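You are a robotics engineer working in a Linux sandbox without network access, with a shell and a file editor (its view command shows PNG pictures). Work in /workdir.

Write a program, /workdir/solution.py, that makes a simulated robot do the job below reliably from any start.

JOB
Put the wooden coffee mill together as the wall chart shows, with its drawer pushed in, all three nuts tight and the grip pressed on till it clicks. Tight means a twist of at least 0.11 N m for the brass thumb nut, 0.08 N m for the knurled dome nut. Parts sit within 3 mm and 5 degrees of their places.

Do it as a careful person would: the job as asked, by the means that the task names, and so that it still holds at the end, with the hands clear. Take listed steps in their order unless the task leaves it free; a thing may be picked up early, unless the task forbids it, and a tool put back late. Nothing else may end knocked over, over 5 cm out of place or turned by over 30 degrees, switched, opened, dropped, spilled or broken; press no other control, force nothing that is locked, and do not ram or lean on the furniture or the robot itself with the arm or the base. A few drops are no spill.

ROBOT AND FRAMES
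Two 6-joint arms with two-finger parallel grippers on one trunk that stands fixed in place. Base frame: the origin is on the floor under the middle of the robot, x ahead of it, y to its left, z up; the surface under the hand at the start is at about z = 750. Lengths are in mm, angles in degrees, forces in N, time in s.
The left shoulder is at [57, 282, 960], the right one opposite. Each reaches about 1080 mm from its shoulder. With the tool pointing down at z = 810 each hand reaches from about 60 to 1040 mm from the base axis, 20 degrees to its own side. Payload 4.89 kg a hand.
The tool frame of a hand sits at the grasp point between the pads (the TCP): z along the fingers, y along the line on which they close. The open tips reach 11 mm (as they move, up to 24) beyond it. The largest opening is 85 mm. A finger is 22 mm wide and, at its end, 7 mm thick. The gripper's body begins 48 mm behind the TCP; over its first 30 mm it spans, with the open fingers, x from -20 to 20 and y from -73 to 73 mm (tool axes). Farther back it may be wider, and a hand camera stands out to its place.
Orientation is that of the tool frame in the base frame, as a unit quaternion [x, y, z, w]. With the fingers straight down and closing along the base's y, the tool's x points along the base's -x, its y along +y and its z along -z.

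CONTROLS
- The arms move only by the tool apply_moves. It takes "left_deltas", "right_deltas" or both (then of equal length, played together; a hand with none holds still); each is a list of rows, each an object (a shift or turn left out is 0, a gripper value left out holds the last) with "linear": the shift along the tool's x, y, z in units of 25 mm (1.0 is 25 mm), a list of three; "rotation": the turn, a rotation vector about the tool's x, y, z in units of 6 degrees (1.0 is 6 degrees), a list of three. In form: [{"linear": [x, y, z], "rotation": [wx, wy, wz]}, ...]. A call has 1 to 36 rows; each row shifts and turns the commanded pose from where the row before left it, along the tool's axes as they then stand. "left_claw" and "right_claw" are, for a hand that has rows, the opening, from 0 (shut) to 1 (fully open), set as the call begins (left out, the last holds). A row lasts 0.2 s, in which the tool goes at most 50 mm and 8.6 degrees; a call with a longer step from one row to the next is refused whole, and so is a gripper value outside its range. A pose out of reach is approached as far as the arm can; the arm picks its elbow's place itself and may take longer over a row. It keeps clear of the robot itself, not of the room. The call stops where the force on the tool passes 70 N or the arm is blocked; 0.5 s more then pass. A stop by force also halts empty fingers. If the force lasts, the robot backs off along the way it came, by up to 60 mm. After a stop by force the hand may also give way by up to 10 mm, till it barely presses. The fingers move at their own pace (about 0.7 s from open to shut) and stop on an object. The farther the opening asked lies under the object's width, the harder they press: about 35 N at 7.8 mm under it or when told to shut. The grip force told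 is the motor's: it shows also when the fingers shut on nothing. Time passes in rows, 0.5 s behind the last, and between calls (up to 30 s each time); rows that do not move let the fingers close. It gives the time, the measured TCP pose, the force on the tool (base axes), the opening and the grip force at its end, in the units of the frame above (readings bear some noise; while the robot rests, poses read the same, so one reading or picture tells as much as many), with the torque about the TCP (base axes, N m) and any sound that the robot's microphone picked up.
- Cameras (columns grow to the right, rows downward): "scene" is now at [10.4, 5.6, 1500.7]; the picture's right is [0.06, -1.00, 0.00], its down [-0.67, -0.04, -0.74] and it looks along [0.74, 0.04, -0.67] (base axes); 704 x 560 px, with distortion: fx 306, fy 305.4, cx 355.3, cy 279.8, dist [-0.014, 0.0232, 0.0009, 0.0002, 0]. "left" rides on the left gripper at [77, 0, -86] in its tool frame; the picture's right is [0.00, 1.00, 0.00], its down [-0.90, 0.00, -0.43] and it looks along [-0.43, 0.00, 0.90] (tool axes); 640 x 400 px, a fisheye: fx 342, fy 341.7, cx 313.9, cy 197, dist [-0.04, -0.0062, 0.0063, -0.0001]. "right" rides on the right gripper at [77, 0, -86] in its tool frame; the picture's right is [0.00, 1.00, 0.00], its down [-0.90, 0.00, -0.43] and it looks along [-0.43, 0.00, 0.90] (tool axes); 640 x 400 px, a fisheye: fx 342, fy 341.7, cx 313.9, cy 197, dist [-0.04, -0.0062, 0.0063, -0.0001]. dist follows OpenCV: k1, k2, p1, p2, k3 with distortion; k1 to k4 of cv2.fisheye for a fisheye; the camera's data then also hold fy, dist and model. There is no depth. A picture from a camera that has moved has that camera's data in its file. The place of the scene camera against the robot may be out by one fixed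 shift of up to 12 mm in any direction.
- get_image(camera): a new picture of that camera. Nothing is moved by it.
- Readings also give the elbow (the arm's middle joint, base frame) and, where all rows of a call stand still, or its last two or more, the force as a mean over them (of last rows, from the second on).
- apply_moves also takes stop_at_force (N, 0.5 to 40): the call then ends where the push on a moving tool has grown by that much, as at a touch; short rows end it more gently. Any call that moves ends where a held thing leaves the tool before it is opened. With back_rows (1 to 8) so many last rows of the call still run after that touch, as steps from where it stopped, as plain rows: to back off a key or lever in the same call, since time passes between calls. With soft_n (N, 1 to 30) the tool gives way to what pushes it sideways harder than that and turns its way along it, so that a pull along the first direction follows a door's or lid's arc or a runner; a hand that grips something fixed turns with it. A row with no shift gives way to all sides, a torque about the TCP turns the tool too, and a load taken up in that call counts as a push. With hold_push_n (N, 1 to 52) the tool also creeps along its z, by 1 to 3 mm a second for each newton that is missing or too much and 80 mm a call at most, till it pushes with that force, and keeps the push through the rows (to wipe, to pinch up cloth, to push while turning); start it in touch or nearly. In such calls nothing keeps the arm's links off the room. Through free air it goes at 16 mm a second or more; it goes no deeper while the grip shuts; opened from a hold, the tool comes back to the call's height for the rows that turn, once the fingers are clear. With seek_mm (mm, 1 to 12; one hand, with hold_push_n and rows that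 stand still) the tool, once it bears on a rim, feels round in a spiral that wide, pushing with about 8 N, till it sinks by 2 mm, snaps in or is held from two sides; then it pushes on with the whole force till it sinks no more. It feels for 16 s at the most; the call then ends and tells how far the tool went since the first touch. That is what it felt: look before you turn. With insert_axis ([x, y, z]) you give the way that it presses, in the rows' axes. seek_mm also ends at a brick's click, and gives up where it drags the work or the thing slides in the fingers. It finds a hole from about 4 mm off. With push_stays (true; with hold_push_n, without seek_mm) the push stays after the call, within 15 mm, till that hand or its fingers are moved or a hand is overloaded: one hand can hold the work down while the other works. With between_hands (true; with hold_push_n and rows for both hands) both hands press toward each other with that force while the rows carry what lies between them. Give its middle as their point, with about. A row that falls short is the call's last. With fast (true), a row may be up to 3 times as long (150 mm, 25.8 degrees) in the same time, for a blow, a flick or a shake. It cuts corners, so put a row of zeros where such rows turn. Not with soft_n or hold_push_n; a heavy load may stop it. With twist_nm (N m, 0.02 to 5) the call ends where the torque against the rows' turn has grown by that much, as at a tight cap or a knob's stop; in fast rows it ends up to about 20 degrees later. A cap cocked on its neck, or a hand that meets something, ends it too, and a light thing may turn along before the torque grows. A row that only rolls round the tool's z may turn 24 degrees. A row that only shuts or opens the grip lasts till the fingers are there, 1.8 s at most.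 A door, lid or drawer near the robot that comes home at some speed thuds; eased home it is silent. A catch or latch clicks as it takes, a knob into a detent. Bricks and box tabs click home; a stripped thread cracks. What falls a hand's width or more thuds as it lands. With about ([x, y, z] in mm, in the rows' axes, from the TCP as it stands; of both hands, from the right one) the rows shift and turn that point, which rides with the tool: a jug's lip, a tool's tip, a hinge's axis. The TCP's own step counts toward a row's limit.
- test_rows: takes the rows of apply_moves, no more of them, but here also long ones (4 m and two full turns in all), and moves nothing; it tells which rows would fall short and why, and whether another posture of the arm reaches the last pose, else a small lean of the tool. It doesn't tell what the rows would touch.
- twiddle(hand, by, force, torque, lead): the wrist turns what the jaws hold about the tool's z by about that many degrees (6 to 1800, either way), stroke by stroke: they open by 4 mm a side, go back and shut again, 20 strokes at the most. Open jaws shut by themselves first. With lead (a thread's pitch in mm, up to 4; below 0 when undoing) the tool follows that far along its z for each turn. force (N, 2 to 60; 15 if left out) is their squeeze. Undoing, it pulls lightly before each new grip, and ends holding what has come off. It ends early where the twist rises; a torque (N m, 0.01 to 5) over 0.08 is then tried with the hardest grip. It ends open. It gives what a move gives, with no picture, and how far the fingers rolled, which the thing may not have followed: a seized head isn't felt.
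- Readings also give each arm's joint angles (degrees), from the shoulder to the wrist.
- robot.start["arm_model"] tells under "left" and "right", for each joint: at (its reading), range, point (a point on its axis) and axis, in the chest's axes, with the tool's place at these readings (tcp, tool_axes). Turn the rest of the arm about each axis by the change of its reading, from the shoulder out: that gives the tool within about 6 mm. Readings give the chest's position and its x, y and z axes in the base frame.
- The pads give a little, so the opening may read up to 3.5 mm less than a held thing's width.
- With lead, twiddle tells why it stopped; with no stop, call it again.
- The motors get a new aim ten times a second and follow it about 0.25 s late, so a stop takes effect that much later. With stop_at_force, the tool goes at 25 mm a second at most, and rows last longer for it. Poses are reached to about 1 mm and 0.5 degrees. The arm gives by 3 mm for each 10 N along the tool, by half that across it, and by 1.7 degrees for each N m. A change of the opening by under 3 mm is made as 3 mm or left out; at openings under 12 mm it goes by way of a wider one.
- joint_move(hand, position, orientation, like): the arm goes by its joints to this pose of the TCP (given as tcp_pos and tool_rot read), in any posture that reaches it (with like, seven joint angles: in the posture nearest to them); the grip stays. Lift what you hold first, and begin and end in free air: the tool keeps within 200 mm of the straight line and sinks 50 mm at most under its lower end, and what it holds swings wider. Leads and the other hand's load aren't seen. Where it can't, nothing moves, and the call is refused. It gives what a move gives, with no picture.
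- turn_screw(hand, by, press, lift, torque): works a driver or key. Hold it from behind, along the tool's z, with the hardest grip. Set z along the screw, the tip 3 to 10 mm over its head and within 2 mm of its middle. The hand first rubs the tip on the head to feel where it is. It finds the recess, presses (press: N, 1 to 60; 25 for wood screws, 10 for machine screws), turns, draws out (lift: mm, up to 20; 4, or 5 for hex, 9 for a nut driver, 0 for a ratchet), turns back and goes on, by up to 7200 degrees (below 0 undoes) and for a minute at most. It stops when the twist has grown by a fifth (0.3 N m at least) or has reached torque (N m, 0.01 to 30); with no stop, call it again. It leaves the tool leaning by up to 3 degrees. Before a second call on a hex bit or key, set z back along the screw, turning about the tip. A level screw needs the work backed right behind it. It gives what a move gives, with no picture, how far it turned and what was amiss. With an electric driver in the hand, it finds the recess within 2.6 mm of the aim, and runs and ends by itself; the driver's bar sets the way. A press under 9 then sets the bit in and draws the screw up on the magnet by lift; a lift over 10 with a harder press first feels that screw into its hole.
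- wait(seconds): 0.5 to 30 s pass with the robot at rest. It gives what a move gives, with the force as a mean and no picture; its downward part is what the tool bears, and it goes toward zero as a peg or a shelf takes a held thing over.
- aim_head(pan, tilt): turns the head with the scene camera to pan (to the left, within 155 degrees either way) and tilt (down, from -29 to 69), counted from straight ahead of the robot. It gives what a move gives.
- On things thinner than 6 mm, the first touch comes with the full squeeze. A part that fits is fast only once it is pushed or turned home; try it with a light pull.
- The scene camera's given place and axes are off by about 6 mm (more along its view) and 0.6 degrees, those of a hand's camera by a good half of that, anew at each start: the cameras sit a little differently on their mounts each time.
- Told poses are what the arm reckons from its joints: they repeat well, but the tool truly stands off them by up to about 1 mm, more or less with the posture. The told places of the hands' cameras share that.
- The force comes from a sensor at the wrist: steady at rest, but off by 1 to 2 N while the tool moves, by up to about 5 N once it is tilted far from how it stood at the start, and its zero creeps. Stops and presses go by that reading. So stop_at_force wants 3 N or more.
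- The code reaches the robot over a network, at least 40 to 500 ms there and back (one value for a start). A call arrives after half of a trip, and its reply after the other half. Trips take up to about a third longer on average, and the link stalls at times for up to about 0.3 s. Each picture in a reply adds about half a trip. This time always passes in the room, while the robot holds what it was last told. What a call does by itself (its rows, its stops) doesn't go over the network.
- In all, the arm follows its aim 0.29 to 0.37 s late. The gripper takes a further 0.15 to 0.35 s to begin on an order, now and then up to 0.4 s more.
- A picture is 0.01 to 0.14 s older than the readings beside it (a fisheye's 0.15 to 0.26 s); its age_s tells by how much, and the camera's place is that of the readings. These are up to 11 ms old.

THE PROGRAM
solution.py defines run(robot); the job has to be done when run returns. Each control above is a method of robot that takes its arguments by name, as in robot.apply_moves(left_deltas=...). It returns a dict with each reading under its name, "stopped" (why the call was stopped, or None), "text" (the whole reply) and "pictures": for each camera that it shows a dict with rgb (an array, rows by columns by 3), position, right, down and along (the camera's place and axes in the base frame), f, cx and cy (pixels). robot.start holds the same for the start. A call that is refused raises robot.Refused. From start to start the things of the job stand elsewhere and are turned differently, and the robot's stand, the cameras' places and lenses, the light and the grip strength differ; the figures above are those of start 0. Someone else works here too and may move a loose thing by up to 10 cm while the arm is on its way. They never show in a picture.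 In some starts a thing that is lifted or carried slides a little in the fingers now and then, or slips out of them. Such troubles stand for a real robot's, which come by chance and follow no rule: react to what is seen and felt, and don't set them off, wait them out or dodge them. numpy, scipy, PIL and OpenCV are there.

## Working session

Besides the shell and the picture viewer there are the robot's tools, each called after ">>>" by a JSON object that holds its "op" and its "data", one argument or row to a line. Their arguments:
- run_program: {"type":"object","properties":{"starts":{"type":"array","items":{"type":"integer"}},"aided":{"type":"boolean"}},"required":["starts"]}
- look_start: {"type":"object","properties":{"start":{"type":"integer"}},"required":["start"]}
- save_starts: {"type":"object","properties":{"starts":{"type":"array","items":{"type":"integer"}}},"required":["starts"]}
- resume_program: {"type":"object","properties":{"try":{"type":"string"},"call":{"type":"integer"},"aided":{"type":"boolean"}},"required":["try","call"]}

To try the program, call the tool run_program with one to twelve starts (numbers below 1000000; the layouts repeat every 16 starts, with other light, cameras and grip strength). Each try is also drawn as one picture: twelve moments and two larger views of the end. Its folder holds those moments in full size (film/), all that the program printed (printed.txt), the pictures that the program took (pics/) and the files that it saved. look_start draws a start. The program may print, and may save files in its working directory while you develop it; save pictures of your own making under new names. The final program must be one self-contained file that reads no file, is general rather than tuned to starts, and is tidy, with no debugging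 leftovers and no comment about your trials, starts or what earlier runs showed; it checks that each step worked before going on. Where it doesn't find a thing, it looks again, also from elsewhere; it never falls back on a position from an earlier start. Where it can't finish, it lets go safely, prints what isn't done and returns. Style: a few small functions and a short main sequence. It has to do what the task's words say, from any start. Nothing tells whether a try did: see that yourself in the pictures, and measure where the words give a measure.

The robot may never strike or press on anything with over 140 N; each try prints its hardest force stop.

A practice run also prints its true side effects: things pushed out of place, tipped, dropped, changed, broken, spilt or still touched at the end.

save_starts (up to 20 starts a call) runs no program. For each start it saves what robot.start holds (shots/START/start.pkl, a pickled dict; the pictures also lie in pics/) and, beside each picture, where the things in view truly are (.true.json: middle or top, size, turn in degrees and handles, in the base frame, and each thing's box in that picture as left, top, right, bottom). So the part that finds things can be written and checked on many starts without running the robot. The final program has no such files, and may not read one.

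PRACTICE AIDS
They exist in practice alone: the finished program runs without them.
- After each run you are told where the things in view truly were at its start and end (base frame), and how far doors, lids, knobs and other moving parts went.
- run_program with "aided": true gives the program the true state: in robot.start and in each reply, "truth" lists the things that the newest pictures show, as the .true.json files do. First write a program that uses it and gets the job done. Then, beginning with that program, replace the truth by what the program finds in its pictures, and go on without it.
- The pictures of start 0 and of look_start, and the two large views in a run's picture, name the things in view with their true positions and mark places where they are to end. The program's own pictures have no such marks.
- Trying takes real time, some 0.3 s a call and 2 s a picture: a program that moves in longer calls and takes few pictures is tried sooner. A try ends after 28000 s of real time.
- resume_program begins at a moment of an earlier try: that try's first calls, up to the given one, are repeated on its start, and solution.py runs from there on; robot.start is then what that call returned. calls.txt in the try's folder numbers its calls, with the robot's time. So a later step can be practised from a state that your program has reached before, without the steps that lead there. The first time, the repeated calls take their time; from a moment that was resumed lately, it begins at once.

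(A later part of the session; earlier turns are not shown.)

```bash
cd /workdir/dev; cat p8_moves.py p9_job.py
```

```text
# ---------------------------------------------------------------- moving parts about


def travel(bench, hand, goal, gap=None, land=True):
    """Up, across above everything on the way and, with land, down to the goal."""
    route = np.linspace(hand.aim[:2, 3], goal[:2, 3], 20)
    clear = 12 + max([TABLE + 50] + [carry(T, shape.hull)[:, 2].max() for shape, T in bench.things()
                                     if norm(route - carry(T, shape.middle)[:2], axis=1).min() < shape.radius + 90])
    lowest = np.vstack([grid([-11, 11], [0], [24]), grid([-42, 100], [0], [-76])]
                       + ([carry(hand.held, hand.load.shape.hull)] if hand.load else []))
    up, over = (hand.within_reach(shift(z=max(0, clear - carry(T, lowest)[:, 2].min())) @ T) for T in (hand.aim, goal))
    for leg, claw in [(up, None), (over, gap)] + [(goal, None)] * land:
        if (claw is not None or not np.allclose(leg, hand.aim, atol=.02)) and not hand.move(leg, pace=35, gap=claw):
            raise Mishap(f'the {hand.side} hand did not get to its place')


def park(bench, hand):
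    """Takes a hand out of the way, to where its camera sees the mill."""
    goal = shift(*bench.mill.pose[:3, 3]) @ turn(z=-55 * hand.outward) @ shift(-260, 0, 230) @ tool(0, 38)
    if norm((goal - hand.aim)[:3, 3]) > 20:
        travel(bench, hand, goal, OPEN)


def take(bench, hand, part, targets):
    """Picks a part up so that it can be set down at one of the targets; tells whether there is a way to."""
    for looks in range(4):
        grasp, cost = plan_grasp(bench, hand, part, targets)
        if cost > TOO_HARD:
            return False
        top = carry(part.pose, part.shape.hull)[:, 2].max() - carry(grasp, [0, 0, fingertip(part.width)])[2]
        hover = shift(z=top + 28) @ grasp
        if looks == 3 or looks and norm((hover - hand.aim)[:3, 3]) < 15 and norm(rotvec(inv(hover) @ hand.aim)) < 32:
            break
        park(bench, bench.other(hand))
        travel(bench, hand, hover, opening(part))
        cells = bench.cells(carry(part.pose, part.shape.middle), 8, 1.5)
        if not bench.find(part, [hand.look()], cells, LIKELY, hunches=[part.pose]):
            raise Mishap(f'the {part.name} is not where it was')
    hand.move(shift(z=top + 12) @ grasp, pace=15)
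    if not hand.move(grasp, pace=4, stop_at_force=5) and hand.pose[2, 3] > grasp[2, 3] + 1.5:
        bench.bumps.append((mirrored(finger_boxes(hand.gap)[:1]), hand.pose))
        raise Mishap(f'the fingers met something beside the {part.name}')
    hand.fingers(0)
    if abs(hand.gap - part.width) > 3.5:
        raise Mishap(f'the fingers did not get the {part.name}')
    hand.load, hand.held, part.pose, bench.bumps = part, inv(hand.pose) @ part.pose, None, []
    hand.move(shift(z=20) @ hand.aim, pace=8)
    return True


def check_load(hand, view):
    """Corrects the load's pose in the hand by a view; tells whether it has stayed put."""
    shape, T = hand.load.shape, hand.pose @ hand.held
    near, score = fit(shape, T, [view], [1, .5, 1, .3, 2, .3], hand.pose)
    shifts, pads = grid(span(10, 1), [0], span(10, 1)) @ hand.pose[:3, :3].T, hand.pose @ shift(z=15)
    far = max((best_shift(shape, nudge(T, [0, 0, 0, 0, a, 0], pads), [view], shifts, 1) for a in span(24, 4)),
              key=lambda one: one[1])[0]
    far, far_score = fit(shape, far, [view], [2, .5, 2, .3, 4, .3], hand.pose)
    slid = far_score > score + .08
    hand.held = inv(hand.pose) @ (far if slid else near)
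    return not slid


def headroom(bench, part, T):
    """How far above the pose T a part has to be to clear all that is under it."""
    corner = T[:2, 3] - 350
    under = relief([(part.shape, T)], corner) > TABLE
    return relief(bench.things(part), corner)[under].max() - carry(T, part.shape.hull)[:, 2].min()


def handiest(bench, hand, targets):
    """The index of the target at which the load is best set down."""
    cost = hindrance(bench, hand, hand.load, targets @ inv(hand.held))
    if cost.min() > 4 * TOO_HARD:
        raise Mishap(f'the {hand.load.name} cannot be set down as it is held')
    return cost.argmin()


def line_up(bench, hand):
    """Brings the load just over its seat, looking at it and at the mill; returns the tool pose that seats it."""
    part = hand.load
    for _ in range(4):
        seats = part.seat @ part.twins
        seat = seats[handiest(bench, hand, bench.mill.pose @ shift(z=part.proud) @ seats)]
        travel(bench, hand, bench.mill.pose @ seat @ inv(hand.held), land=False)
        for _ in range(2):
            view = hand.look()
            if not check_load(hand, view) & bench.check_mill(hand, view):
                break
            goal, rise = bench.mill.pose @ seat @ inv(hand.held), headroom(bench, part, bench.mill.pose @ seat)
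            if hand.aim[2, 3] < goal[2, 3] + rise + 22:
                hand.move(shift(z=rise + 3) @ goal, pace=6)
                return goal
            hand.move(shift(z=rise + 10) @ goal, pace=15)
    raise Mishap(f'the {part.name} could not be lined up')


def lower(hand, goal, force=5):
    """Lowers the load to the goal, feeling for the way in where it catches; tells whether it got there."""
    for feel in (True, True, False):
        hand.move(shift(z=-3) @ goal, pace=4, stop_at_force=force)
        if hand.pose[2, 3] < goal[2, 3] + max(4, hand.load.proud + 2):
            return True
        if feel:
            hand.move(hand.aim, hold_push_n=12, seek_mm=3, insert_axis=(-hand.aim[2, :3]).tolist())
            goal = shift(z=goal[2, 3] - hand.aim[2, 3]) @ hand.aim
    return False


def release(hand, rise):
    hand.fingers(opening(hand.give_up_load()))
    if rise:
        hand.move(shift(z=rise) @ hand.aim, pace=15)


def rests_aside(bench, hand, part, tilt):
    spot = bench.free_spot(hand, part)
    rests = part.resting(tilt)
    return spot @ (rests[0] @ part.twins if part.round and tilt == 0 else np.array(rests + [T @ turn(z=180) for T in rests] * part.round))


def put_aside(bench, hand, tilt):
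    """Sets the load down on a free spot."""
    targets = rests_aside(bench, hand, hand.load, tilt)
    target = targets[handiest(bench, hand, targets)]
    travel(bench, hand, shift(z=15) @ target @ inv(hand.held))
    check_load(hand, hand.look())
    hand.move(shift(z=-4) @ target @ inv(hand.held), pace=3, stop_at_force=4)
    part = hand.load
    release(hand, 35)
    part.pose = target


def move_aside(bench, part, tilts):
    """Moves a part to a free spot, at the first of the tilts that can be had."""
    hand = bench.nearer_hand(part.pose)
    for tilt in tilts:
        if take(bench, hand, part, rests_aside(bench, hand, part, tilt)):
            return put_aside(bench, hand, tilt)
    raise Mishap(f'there is no way to take the {part.name}')


def fetch(bench, part, targets):
    """Takes a part for one of the targets, by way of a free spot if it lies badly; returns the hand."""
    for _ in range(3):
        hand = bench.nearer_hand(part.pose)
        if take(bench, hand, part, targets):
            return hand
        move_aside(bench, part, (0, 90))
    raise Mishap(f'the {part.name} could not be turned the right way up')


def tour(bench, height):
    """Views of the trays and the table before them."""
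    views = []
    for hand in bench.hands:
        park(bench, bench.other(hand))
        for x, y in ((-170, 110), (-50, 177)):
            travel(bench, hand, shift(x, y * hand.outward, height) @ bench.middle @ tool(0), OPEN)
            views.append(hand.look())
    return views


def look_for(bench, part):
    """Searches round the place where a part was last, and then the whole table."""
    views = []
    if part.pose is not None:
        last, hand = part.pose[:3, 3], bench.nearer_hand(part.pose)
        park(bench, bench.other(hand))
        for x in (-60, -150):
            travel(bench, hand, hand.within_reach(shift(last[0] + x, last[1], TABLE + 180) @ tool(0)), OPEN, land=False)
            views.append(hand.look())
            if bench.find(part, views, bench.cells(last, 130, 2.5), SURE):
                return
    if not bench.find(part, views + tour(bench, 220), bench.cells(bench.middle[:3, 3] - [80, 0, 0], 340, 2.5), LIKELY):
        raise Mishap(f'the {part.name} is nowhere to be seen')

# ---------------------------------------------------------------- the steps of the job


def survey(bench):
    """Finds the mill, the trays and the parts."""
    views = [hand.look() for hand in bench.hands]
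    travel(bench, bench.left, shift(480, 330, 1050) @ tool(0))
    for x, y in ((600, 0), (500, -120), (680, 60)):
        travel(bench, bench.right, shift(x, y, 1050) @ tool(0))
        views.append(bench.right.look())
        if bench.find_mill(views, (770, 0), 300):
            break
    else:
        raise Mishap('the mill is nowhere to be seen')
    bench.middle = shift(*bench.mill.pose[:3, 3])
    views = bench.first_views = tour(bench, 175)
    bench.find_mill(views, bench.mill.pose[:3, 3], 40)
    bench.trays = [find_tray(views[1]), find_tray(views[3])]
    if None in bench.trays:
        raise Mishap('a tray is nowhere to be seen')
    cells = bench.cells(bench.middle[:3, 3] - [45, 0, 0], 290, 2.5)
    cells = cells[bench.known_ground(cells) & (cells[:, 0] > bench.middle[0, 3] - 240)]
    by_ease = sorted(bench.parts, key=lambda part: (part.paint is STEEL, -part.shape.radius if part.width > 25 else 0))
    for need, lies in ((SURE, 1), (LIKELY, None)):
        for part in by_ease:
            if part.pose is None:
                bench.find(part, views, cells, need, part.lies[:lies])
    bench.first_poses = [carry(T, shape.middle) for shape, T in bench.things()]


def workplace(bench):
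    """Where the mill is best worked on: drawn out from between the trays."""
    left, right = (carry(T, shape.hull) for shape, T in bench.trays)
    x = min(bench.mill.pose[0, 3], min(left[:, 0].min(), right[:, 0].min()) - 22)
    place = shift(x, (left[:, 1].min() + right[:, 1].max()) / 2, TABLE)
    while max(hand.stretch(place @ shift(z=250) @ DOWN) for hand in bench.hands) > .95:
        place = shift(-10) @ place
    return place


def clear_lane(bench, part):
    """Moves a part off the table before the mill."""
    x, y, z = carry(inv(workplace(bench)), carry(part.pose, part.shape.middle))
    if x > -250 and abs(y) < 125 and not bench.on_tray(part.pose[None, :3, 3])[0]:
        move_aside(bench, part, (round(lean(part.pose) / 90) * 90, 0))


def draw_mill_out(bench, mill):
    """Slides the mill to the workplace by its top plate, one finger in the hole."""
    place = workplace(bench)
    hand = min(bench.hands, key=lambda hand: hand.stretch(mill.pose @ shift(z=160) @ DOWN))
    hold = shift(-39.5, 0, 73 + fingertip(41)) @ tool(-90 * hand.outward)
    park(bench, bench.other(hand))
    for _ in range(3):
        travel(bench, hand, mill.pose @ shift(z=70) @ hold, 56)
        if bench.check_mill(hand, hand.look()):
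            if norm((mill.pose - place)[:3, 3]) < 20:
                return
            hand.move(mill.pose @ shift(z=20) @ hold, pace=20)
            if not hand.move(mill.pose @ hold, pace=4, stop_at_force=6):
                raise Mishap('the fingers met something on the mill')
            hand.fingers(0)
            if abs(hand.gap - 40) < 5:
                hand.move(place @ hold, pace=10)
                moved = hand.pose @ inv(hold)
                mill.pose = shift(*moved[:2, 3], TABLE) @ turn(z=heading(moved[:3, 0]))
            hand.fingers(56)
    raise Mishap('the mill could not be drawn out')


def slide_drawer_in(bench, drawer):
    """Carries the drawer half way into the mill and pushes it home with the fingertips."""
    mill, hand = bench.mill, bench.left
    before, halfway = shift(-165, 0, 12.5), shift(-96, 0, 12.5)

    def look():
        park(bench, bench.other(hand))
        travel(bench, hand, mill.pose @ shift(-140, 0, 130) @ tool(0, 20), land=True)
        view = hand.look()
        bench.check_mill(hand, view)
        return view

    def depth():
        view, home = look(), mill.pose @ drawer.seat
        T, _ = best_shift(DRAWER, home, [view], np.outer(np.arange(-120, 2), home[:3, 0]), 1, [(BODY, mill.pose)])
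        T, score = fit(DRAWER, T, [view], [3, 1, 1, 0, 2, 2], others=[(BODY, mill.pose)])
        if score < LIKELY:
            raise Mishap('the drawer is not in the mill')
        drawer.fitted = inv(mill.pose) @ T
        return (drawer.fitted - drawer.seat)[0, 3]

    if drawer.fitted is None:
        look()
        hand = fetch(bench, drawer, [mill.pose @ shift(-10) @ halfway])
        travel(bench, hand, mill.pose @ before @ inv(hand.held))
        check_load(hand, hand.look())
        hand.move(mill.pose @ before @ inv(hand.held), pace=5)
        hand.move(mill.pose @ halfway @ inv(hand.held), pace=4, stop_at_force=4)
        if (inv(mill.pose) @ hand.pose @ hand.held)[0, 3] < -110:
            hand.move(mill.pose @ before @ inv(hand.held), pace=8)
            raise Mishap('the drawer caught on the mill')
        release(hand, 0)
        hand.move(shift(-25, 0, 50) @ hand.aim, pace=15)
    for _ in range(3):
        out = -depth()
        if out < 1.8:
            return
        push = mill.pose @ shift(-90.5, 0, 27) @ tool(0, 30) @ shift(z=-fingertip(0))
        back = shift(*-(out + 12) * mill.pose[:3, 0])
        hand.move(shift(z=50) @ back @ push, gap=0)
        hand.move(back @ push, pace=12)
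        hand.move(shift(*4 * mill.pose[:3, 0]) @ push, pace=3, stop_at_force=4)
        hand.move(shift(-15, 0, 30) @ hand.aim, pace=15, gap=OPEN)
    raise Mishap('the drawer does not go home')


def set_on(bench, part, force=5):
    """Fetches a part and sets it on its seat; returns the hand, open round it."""
    hand = fetch(bench, part, bench.mill.pose @ shift(z=part.proud) @ part.seat @ part.twins)
    for _ in range(3):
        goal = line_up(bench, hand)
        above = hand.aim
        if lower(hand, goal, force):
            release(hand, 0)
            part.fitted = shift(z=part.proud) @ part.seat
            return hand
        hand.move(shift(z=above[2, 3] + 8 - hand.aim[2, 3]) @ hand.aim, pace=8)
    raise Mishap(f'the {part.name} does not go on')


def check_seated(bench, hand, part):
    """Lifts the hand off a part, and makes sure by a look that the part is down on its seat."""
    seat = bench.mill.pose @ part.seat
    hand.move(shift(z=headroom(bench, part, seat) + part.shape.hull[:, 2].max() + 12) @ hand.aim, pace=15)
    view, part.fitted = hand.look(), part.seat
    bench.check_mill(hand, view)
    seat, others = bench.mill.pose @ part.seat, bench.things(part)
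    T, _ = best_shift(part.shape, seat, [view], np.outer(np.arange(30), Z), 1, others)
    T, score = fit(part.shape, T, [view], [1, 1, 2, 3, 3, 0 if part.round else 5], others=others)
    if score < .15 or carry(inv(seat) @ T, [0, 0, 0])[2] > 4:
        part.pose, part.fitted = T, None
        raise Mishap(f'the {part.name} is not on its seat')


def stack(bench, part):
    check_seated(bench, set_on(bench, part), part)


def over_nut(bench, nut, height, yaw):
    """The tool pose with the fingertips that high above a nut's seat."""
    return shift(*carry(bench.mill.pose @ nut.seat, [0, 0, height + fingertip(nut.width)])) @ tool(yaw)


def tighten(bench, hand, nut, pitch, torque):
    """Turns a nut down its thread until the twist reaches the torque."""
    park(bench, bench.other(hand)) if bench.other(hand).gap > 80 else None
    travel(bench, hand, over_nut(bench, nut, 36, 0), nut.width + 10)
    bench.check_mill(hand, hand.look())
    hand.move(over_nut(bench, nut, 30, 0), pace=8)
    hand.move(over_nut(bench, nut, 10.5, 0), pace=4, stop_at_force=5)
    for _ in range(6):
        if 'torque asked' in hand.twiddle(by=1800, lead=pitch, torque=torque):
            return
        hand.move(over_nut(bench, nut, max(6.5, hand.pose[2, 3] - over_nut(bench, nut, 0, 0)[2, 3]), 0), pace=20)
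    raise Mishap(f'the {nut.name} does not get tight')


def screw_thumb_nut_on(bench, nut):
    hand = set_on(bench, nut) if nut.fitted is None else bench.left
    tighten(bench, hand, nut, 1., .15)
    check_seated(bench, hand, nut)


def screw_dome_nut_on(bench, nut):
    """The left hand stops the spindle from turning: it pinches the setting wheel towards the left thumb nut."""
    left, right = bench.hands
    if nut.fitted is None:
        hand = set_on(bench, nut)
        hand.move(shift(z=40) @ hand.aim, pace=15)
    pinch = shift(8, 22.3, 146) @ tool(0, 80) @ shift(z=-fingertip(74))
    travel(bench, right, over_nut(bench, nut, 50, 60), nut.width + 10)
    bench.check_mill(right, right.look())
    travel(bench, left, bench.mill.pose @ shift(-130) @ pinch, OPEN)
    left.move(bench.mill.pose @ shift(-35) @ pinch, pace=20)
    try:
        left.move(bench.mill.pose @ pinch, pace=5, stop_at_force=5)
        left.fingers(0)
        if abs(left.gap - 72) > 5:
            raise Mishap('the setting wheel could not be held')
        tighten(bench, right, nut, 1.25, .14)
    finally:
        left.fingers(OPEN)
        left.move(bench.mill.pose @ shift(-130) @ pinch, pace=15)
    check_seated(bench, right, nut)


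def point_crank(bench, crank):
    """Turns the spindle by the dome nut until the crank points to the right, as on the chart."""
    hand, nut, grip = bench.right, *bench.parts[-2:]
    park(bench, bench.left)
    for _ in range(5):
        travel(bench, hand, bench.mill.pose @ shift(10, -40, 250) @ tool(90), OPEN)
        view, crank.fitted, crank.pose = hand.look(), None, None
        bench.check_mill(hand, view)
        hub, others = bench.mill.pose @ shift(z=crank.seat[2, 3]), bench.things()
        T = max((best_shift(CRANK, hub @ turn(z=a), [view], np.zeros((1, 3)), 2, others) for a in range(-180, 180, 2)),
                key=lambda one: one[1])[0]
        T, _ = fit(CRANK, T, [view], [.5, .5, 1, 2, 2, 4], pivot=np.zeros(3), others=others)
        crank.fitted = inv(bench.mill.pose) @ T
        grip.seat, off = crank.fitted @ shift(68, 0, 8.7), wrap(-90 - heading(crank.fitted[:3, 0]))
        if abs(off) < 2.5:
            return
        hand.move(over_nut(bench, nut, 26, 20 - off / 2), gap=nut.width + 10)
        hand.move(over_nut(bench, nut, 4, 20 - off / 2), pace=5, stop_at_force=5)
        hand.fingers(0)
        hand.move(over_nut(bench, nut, 4, 20 + off / 2), pace=4)
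        hand.fingers(nut.width + 10)
    raise Mishap('the crank does not point to the right')


def press_grip_on(bench, grip):
    """Sets the grip on the crank's pin and presses on its top, harder and harder, till it snaps in."""
    hand = bench.right
    if grip.fitted is None:
        bench.left.heard = bench.right.heard = ''
        hand = set_on(bench, grip, 12)
    top = shift(*carry(bench.mill.pose @ grip.seat, [0, 0, 33 + fingertip(0)])) @ tool(-45 * hand.outward)
    travel(bench, hand, shift(z=22) @ top, 0)
    hand.move(shift(z=-4) @ top, pace=3, stop_at_force=5)
    for push in (15, 22, 30, 40, 52):
        if 'snap' not in hand.heard:
            hand.move(*[hand.aim] * 10, hold_push_n=push)
    hand.move(shift(z=20) @ top, pace=10)
    hand.fingers(OPEN)
    if 'snap' not in hand.heard:
        raise Mishap('the grip does not click')
    grip.fitted = grip.seat


def free_hands(bench):
    """Sets down what a hand still holds, and lifts the hands off the work."""
    for hand in bench.hands:
        if hand.load:
            put_aside(bench, hand, round(lean(hand.pose @ hand.held) / 90) * 90)
        elif hand.gap < 60:
            hand.fingers(hand.gap + 9)


def persist(bench, step, part):
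    """Does a step, trying again after a mishap."""
    for tries in range(6):
        try:
            if tries:
                free_hands(bench)
            if part is not bench.mill and part.fitted is None and (tries or part.pose is None):
                look_for(bench, part)
            return step(bench, part)
        except Mishap as mishap:
            print('Mishap:', mishap)
    raise Mishap(f'giving up on the {part.name}')


def run(robot):
    bench = Bench(robot)
    drawer, spindle, ring, hopper, bridge, left_nut, right_nut, spacer, wheel, crank, dome_nut, grip = bench.parts
    steps = [*[(clear_lane, part) for part in bench.parts], (draw_mill_out, bench.mill), (slide_drawer_in, drawer),
             (stack, spindle), (stack, ring), (stack, hopper), (stack, bridge),
             (screw_thumb_nut_on, left_nut), (screw_thumb_nut_on, right_nut), (stack, spacer), (stack, wheel), (stack, crank),
             (screw_dome_nut_on, dome_nut), (point_crank, crank), (press_grip_on, grip), (slide_drawer_in, drawer)]
    try:
        survey(bench)
        for step, part in steps:
            persist(bench, step, part)
        print('The coffee mill is put together.')
    except (Mishap, robot.Refused) as trouble:
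        print('Not done:', trouble)
        free_hands(bench)
    for hand in bench.hands:
        park(bench, hand)
```

```bash
cd /workdir/dev; cat x_tools.py x_debug.py; cat mock.py off.py
```

```text
# ---- development only
import pickle, os, time
np.set_printoptions(precision=1, suppress=True, linewidth=170)
class Spy:
    def __init__(s, robot, base=0):
        s.robot, s.start, s.n, s.last, s.t, s.truth = robot, robot.start, base, robot.start, 0, []
        s.Refused = robot.Refused
    def __getattr__(s, name):
        def call(**k):
            r = getattr(s.robot, name)(**k); s.n += 1; s.last = r; s.t = r.get('t', s.t)
            if name == 'get_image': s.truth = r.get('truth', []); s.pic = s.n
            elif extra(r['text']):
                side = k.get('hand') or ('left' if 'left_deltas' in k else 'right')
                log('   ', name, {a: b for a, b in k.items() if 'deltas' not in a and a != 'insert_axis'}, np.array(r[side + '_tcp_pos']), 'F', np.array(r[side + '_force']), '|', extra(r['text']))
            return r
        return call
def extra(text):
    return ' / '.join(l for l in text.split('\n') if l.strip() and not l.startswith(('left_', 'right_', 'chest', 'head pan', 't:', 'left joints', 'right joints'))).replace('the force on the tool changed by as much as was asked; the commanded pose now lies on the row\'s line, as far along as the tool got', 'touch').replace('; the commanded pose is now the measured one', '')[:400]
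SPY = [None]
LOG = []
def log(*a):
    LOG.append(('#%d t%.0f ' % (SPY[0].n, SPY[0].t) if SPY[0] else '') + ' '.join(map(str, a)))
    with open('log.txt', 'a') as f: f.write(LOG[-1] + '\n')
def P(T): return 'None' if T is None else '%s%s' % (T[:3, 3].round(1), rotvec(T).round(1))
def H(T): return '%s y%.0f t%.0f' % (T[:3, 3].round(), wrap(heading(T[:3, 1]) - 90), np.degrees(np.arctan2(-T[2, 0], -T[2, 2])))
def overlay(v, items, name, scale=2):
    im = cv2.resize((255 * np.clip(v.colour[..., ::-1] * .8, 0, 1) ** .65).astype(np.uint8), None, fx=scale, fy=scale, interpolation=cv2.INTER_CUBIC)
    for k, (s, T) in enumerate(items):
        for q in v.outline(s, T, [(a, b) for a, b in items if b is not T])[1]:
            cv2.circle(im, tuple(((q + .5) * scale - .5).round().astype(int)), 1, [(255, 0, 255), (255, 255, 0), (0, 255, 0)][min(k, 2)], -1)
    cv2.imwrite(name + '.jpg', im)
TRUE = {'body': 'coffee mill body', 'drawer': 'grounds drawer', 'bridge': 'black bridge', 'spindle': 'mill spindle', 'grinding ring': 'grinding ring', 'hopper': 'copper hopper',
        'spacer': 'white spacer', 'setting wheel': 'setting wheel', 'crank': 'mill crank', 'left thumb nut': 'brass thumb nut', 'right thumb nut': 'brass thumb nut', 'dome nut': 'knurled dome nut', 'grip': 'wooden crank grip'}

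def wrapf(name, before=None, after=None, owner=None):
    f = getattr(owner, name) if owner else globals()[name]
    def g(*a, **k):
        before and before(*a, **k); r = f(*a, **k); after and after(r, *a, **k); return r
    g.__name__ = name
    setattr(owner, name, g) if owner else globals().__setitem__(name, g)
B = [None]; FITS = []; FOUND = []
def terr(part, T):
    ts = [t for t in SPY[0].truth if t['name'] == TRUE[part.name]]
    if not ts or T is None: return ''
    c = carry(T, part.shape.middle); t = min(ts, key=lambda t: norm(c - t['centre']))
    return 'ERR %s (true z%s yaw %s tilt %s)' % ((c - t['centre']).round(1), t['foot_top_z'][0], t['yaw'], t['tilt'])
def shot(v, items, tag): overlay(v, items, 'o%03d_%s' % (SPY[0].pic, tag.replace(' ', '_')))
wrapf('fit', after=lambda r, shape, T, views, *a, **k: FITS.append((shape, r[0], r[1], views, T)))
wrapf('search', after=lambda r, *a, **k: FOUND.__setitem__(slice(None), r))
def found(r, bench, part, views, cells, need, *a, **k):
    log('  find', part.name, r, 'need', need, [round(float(s), 2) for T, s in FOUND[:4]], P(part.pose if r else FOUND[0][0]), terr(part, part.pose if r else FOUND[0][0]))
    if len(views) == 1 and FOUND[0][0] is not None: shot(views[0], [(part.shape, part.pose if r else FOUND[0][0])], 'find_' + part.name)
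wrapf('find', after=found, owner=Bench)
wrapf('find_mill', after=lambda r, b, *a, **k: log('  find_mill', r, [round(float(s), 2) for T, s in FOUND[:3]], P(b.mill.pose), terr(b.mill, b.mill.pose)), owner=Bench)
def checked_mill(r, b, hand, view):
    f = FITS[0]; log('  mill', r, '%.2f' % f[2], 'moved', (f[1] - f[4])[:2, 3], P(b.mill.pose), terr(b.mill, b.mill.pose))
    shot(view, ([(hand.load.shape, hand.pose @ hand.held)] if hand.load else []) + [(BODY, b.mill.pose)] + [(p.shape, b.mill.pose @ p.fitted) for p in b.parts if p.fitted is not None], 'mill')
wrapf('check_mill', before=lambda *a: FITS.clear(), after=checked_mill, owner=Bench)
def checked_load(r, hand, view):
    was = FITS[0][4]; d = inv(hand.pose) @ (hand.pose @ hand.held) @ inv(was) @ hand.pose; m = carry(inv(hand.pose) @ was, hand.load.shape.middle)
    log('  load', hand.load.name, r, [round(f[2], 2) for f in FITS], 'shift', carry(d, m) - m, 'turn', rotvec(d), 'gap', hand.gap, terr(hand.load, hand.pose @ hand.held))
    if not r or FITS[0][2] < .3: shot(view, [(hand.load.shape, hand.pose @ hand.held), (hand.load.shape, was)], 'load')
wrapf('check_load', before=lambda *a: FITS.clear(), after=checked_load)
wrapf('plan_grasp', after=lambda r, bench, hand, part, targets: log('  plan', part.name, hand.side, '%.1f' % r[1], *([H(r[0]), 'tips', carry(inv(part.pose) @ r[0], [0, 0, fingertip(part.width)])] if r[0] is not None else [])))
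wrapf('lower', after=lambda r, hand, goal, *a: log('  lower', r, H(goal), 'off', (hand.pose - goal)[:3, 3], 'F', hand.force))
def seated(r, bench, hand, part):
    f = FITS[-1]; log('  seated', part.name, '%.2f' % f[2], P(inv(bench.mill.pose @ part.seat) @ f[1]), terr(part, bench.mill.pose @ part.seat))
wrapf('check_seated', after=seated)
def begin(bench, step, part):
    B[0] = bench
    if step is not clear_lane:
        log('STEP', step.__name__, part.name, 'wall %.0f' % (time.time() - T0))
        hs = [h.__dict__.pop('robot') for h in bench.hands]; fv = bench.first_views
        for v in fv: v.spread = {}
        try: pickle.dump(dict(n=SPY[0].n, mill=bench.mill.pose, parts=[(p.pose, p.fitted, p.seat) for p in bench.parts], hands=[{k: v for k, v in h.__dict__.items() if k not in ('reply', 'load')} for h in bench.hands],
                              trays=[(s.hull.max(0), T) for s, T in bench.trays], middle=bench.middle, first_poses=bench.first_poses), open('s%03d.pkl' % SPY[0].n, 'wb'))
        finally:
            for h, r in zip(bench.hands, hs): h.robot = r
wrapf('persist', before=begin)
_init = Mishap.__init__
def mishap(s, *a): _init(s, *a); log('MISHAP', *a, '| last fit %.2f' % FITS[-1][2] if FITS else '')
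Mishap.__init__ = mishap
T0 = time.time()
_run = run
def run(robot):
    SPY[0] = Spy(robot)
    try: _run(SPY[0])
    finally: log('END wall %.0f' % (time.time() - T0))
import glob, json, sys, time, types
for f in sorted(glob.glob('/workdir/dev/p[1-9]*.py')) + ['/workdir/dev/x_tools.py']: exec(compile(open(f).read(), f, 'exec'))
def true_things(s):
    T = {}
    for c in ('scene', 'left', 'right'):
        for t in json.load(open(f'/workdir/shots/{s % 16}/pics/000_{c}.true.json'))['things']: T[(t['name'], tuple(t['centre']))] = t
    return list(T.values())
def true_pose(t, s):
    n, c = t['name'], t['centre']
    if n == 'wooden crank grip' and t['tilt'] > 20: return shift(*c) @ turn(z=t['yaw']) @ turn(y=t['tilt']) @ shift(z=-16.5)
    return shift(c[0], c[1], t['foot_top_z'][0]) @ turn(z=t['yaw'] + (90 if n in ('coffee mill body', 'grounds drawer') else 0)) @ shift(-s.middle[0], -s.middle[1], 0)
def survey_views(s):
    d = pickle.load(open(glob.glob('/workdir/runs/01[78]_start%d/survey.pkl' % (s % 16 + 16))[0], 'rb'))
    return [View(q['picture'], q['pose'] @ q['mount'], q['white'], [(mirrored(finger_boxes(q['gap'])), q['pose'])]) for q in d]
class Robot:
    Refused = KeyError
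    def __init__(s, n):
        s.start = pickle.load(open(f'/workdir/shots/{n % 16}/start.pkl', 'rb')); s.r = dict(s.start); s.r['text'] = ''; s.t = 0
    def apply_moves(s, **k):
        side = 'left' if 'left_deltas' in k else 'right'; h = getattr(B, side); T = h.aim
        for row in k[side + '_deltas']:
            T = T @ shift(*np.array(row.get('linear', [0, 0, 0])) * 25) @ turn(*np.array(row['rotation']) * 6); s.t += .2
            if h.stretch(T) > 1: print('      !! stretch', h.stretch(T), H(T))
        s.t += .8
        s.r[side + '_tcp_pos'], s.r[side + '_tool_rot'] = T[:3, 3], Rotation.from_matrix(T[:3, :3]).as_quat()
        if side + '_claw' in k: s.r[side + '_finger_gap'] = k[side + '_claw'] * 85 or s.width
        s.r['text'] = 'heard: snap' if 'hold_push_n' in k else ''
        return dict(s.r)
    def twiddle(s, **k): return dict(s.r, text='torque asked')
def wrapf(name, before=None, after=None):
    f = globals()[name]
    def g(*a, **k):
        before and before(*a, **k); r = f(*a, **k); after and after(r, *a, **k); return r
    globals()[name] = g
Hand.look = lambda s: None
Bench.check_mill = lambda *a: True
Bench.find = lambda *a, **k: True
check_load = lambda *a: True
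best_shift = lambda shape, T, *a: (T, 1 - abs(heading(T[:3, 0]) + 90) / 1000)
fit = lambda shape, T, *a, **k: (B.mill.pose @ B.parts[0].seat if shape is DRAWER else T, 1)
def survey(bench):
    global B; B = bench; V = survey_views(S); TT = true_things(S); bench.first_views = V[2:]; bench.trays = [find_tray(V[3]), find_tray(V[5])]
    for p in [bench.mill] + bench.parts:
        t = [t for t in TT if t['name'] == TRUE[p.name]][0]; TT.remove(t); p.pose = true_pose(t, p.shape)
    bench.middle = shift(*bench.mill.pose[:3, 3]); print('START', S, 'mill', bench.mill.pose[:2, 3], '->', workplace(bench)[:2, 3])
seen = set()
def planned(r, bench, hand, part, targets):
    R.width = part.width; key = (part.name, tuple(part.pose[:2, 3].round()))
    if key not in seen and (r[1] > 9 or VERBOSE):
        print('   %-16s' % part.name, hand.side, 'cost %.1f' % r[1], r[0] is not None and H(r[0]), 'tips', r[0] is not None and carry(inv(part.pose) @ r[0], [0, 0, fingertip(part.width)]), 'rel', (part.pose - bench.middle)[:2, 3].round())
    seen.add(key)
wrapf('plan_grasp', after=planned)
wrapf('lower', before=lambda hand, goal, force: VERBOSE and print('        put', H(goal)))
wrapf('put_aside', after=lambda r, bench, hand, tilt: print('   aside', tilt, H(hand.aim), (hand.aim - bench.middle)[:2, 3].round()))
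wrapf('draw_mill_out', before=lambda *a: setattr(R, 'width', 40))
wrapf('screw_dome_nut_on'); _f = Hand.fingers
def fingers(s, gap):
    if gap == 0 and abs(s.aim[2, 2]) < .3: R.width = 71
    _f(s, gap)
Hand.fingers = fingers
VERBOSE = len(sys.argv) == 2
for S in map(int, sys.argv[1:]):
    R = Robot(S); t0 = time.time(); seen.clear(); run(R); print('   sim %.0f cpu %.0f' % (R.t, time.time() - t0))
"""Offline helpers: rebuild views of a run."""
import glob, json, sys, time, re
for f in sorted(glob.glob('/workdir/dev/p[1-9]*.py')) + ['/workdir/dev/x_tools.py']: exec(compile(open(f).read(), f, 'exec'))
_s = pickle.load(open('/workdir/shots/0/start.pkl', 'rb'))
def campose(p):
    T = shift(*p['position']); T[:3, :3] = Rotation.from_matrix(np.column_stack([p[k] for k in ('right', 'down', 'along')])).as_matrix(); return T
_T = shift(*_s['left_tcp_pos']); _T[:3, :3] = Rotation.from_quat(_s['left_tool_rot']).as_matrix()
NOMINAL = inv(_T) @ campose(_s['pictures']['left'])
def picture(run, n, side=None):
    f = glob.glob('/workdir/runs/%s/pics/%03d_%s.png' % (run, n, side or '[lr]*'))[0]
    p = json.load(open(f[:-4] + '.json')); p['rgb'] = cv2.imread(f)[..., ::-1].copy(); p['side'] = f.split('_')[-1][:-4]; return p
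HANDS = {}
def hand_of(run, side):
    if (run, side) not in HANDS:
        h = Hand.__new__(Hand); p = picture(run, 0, side); h.pose = campose(p) @ inv(NOMINAL); h.calibrate(p); h.side, h.outward, h.load = side, 1 if side == 'left' else -1, None; HANDS[run, side] = h
    return HANDS[run, side]
def view_of(run, n, gap=85):
    p = picture(run, n); h = hand_of(run, p['side']); h.pose = campose(p) @ inv(NOMINAL)
    v = View(p, h.pose @ h.mount, h.white, [(mirrored(finger_boxes(gap)), h.pose)]); v.tool = h.pose; return v
def numbers(run): return sorted({int(os.path.basename(f)[:3]) for f in glob.glob('/workdir/runs/%s/pics/*_[lr]*.png' % run)} - {0})
```

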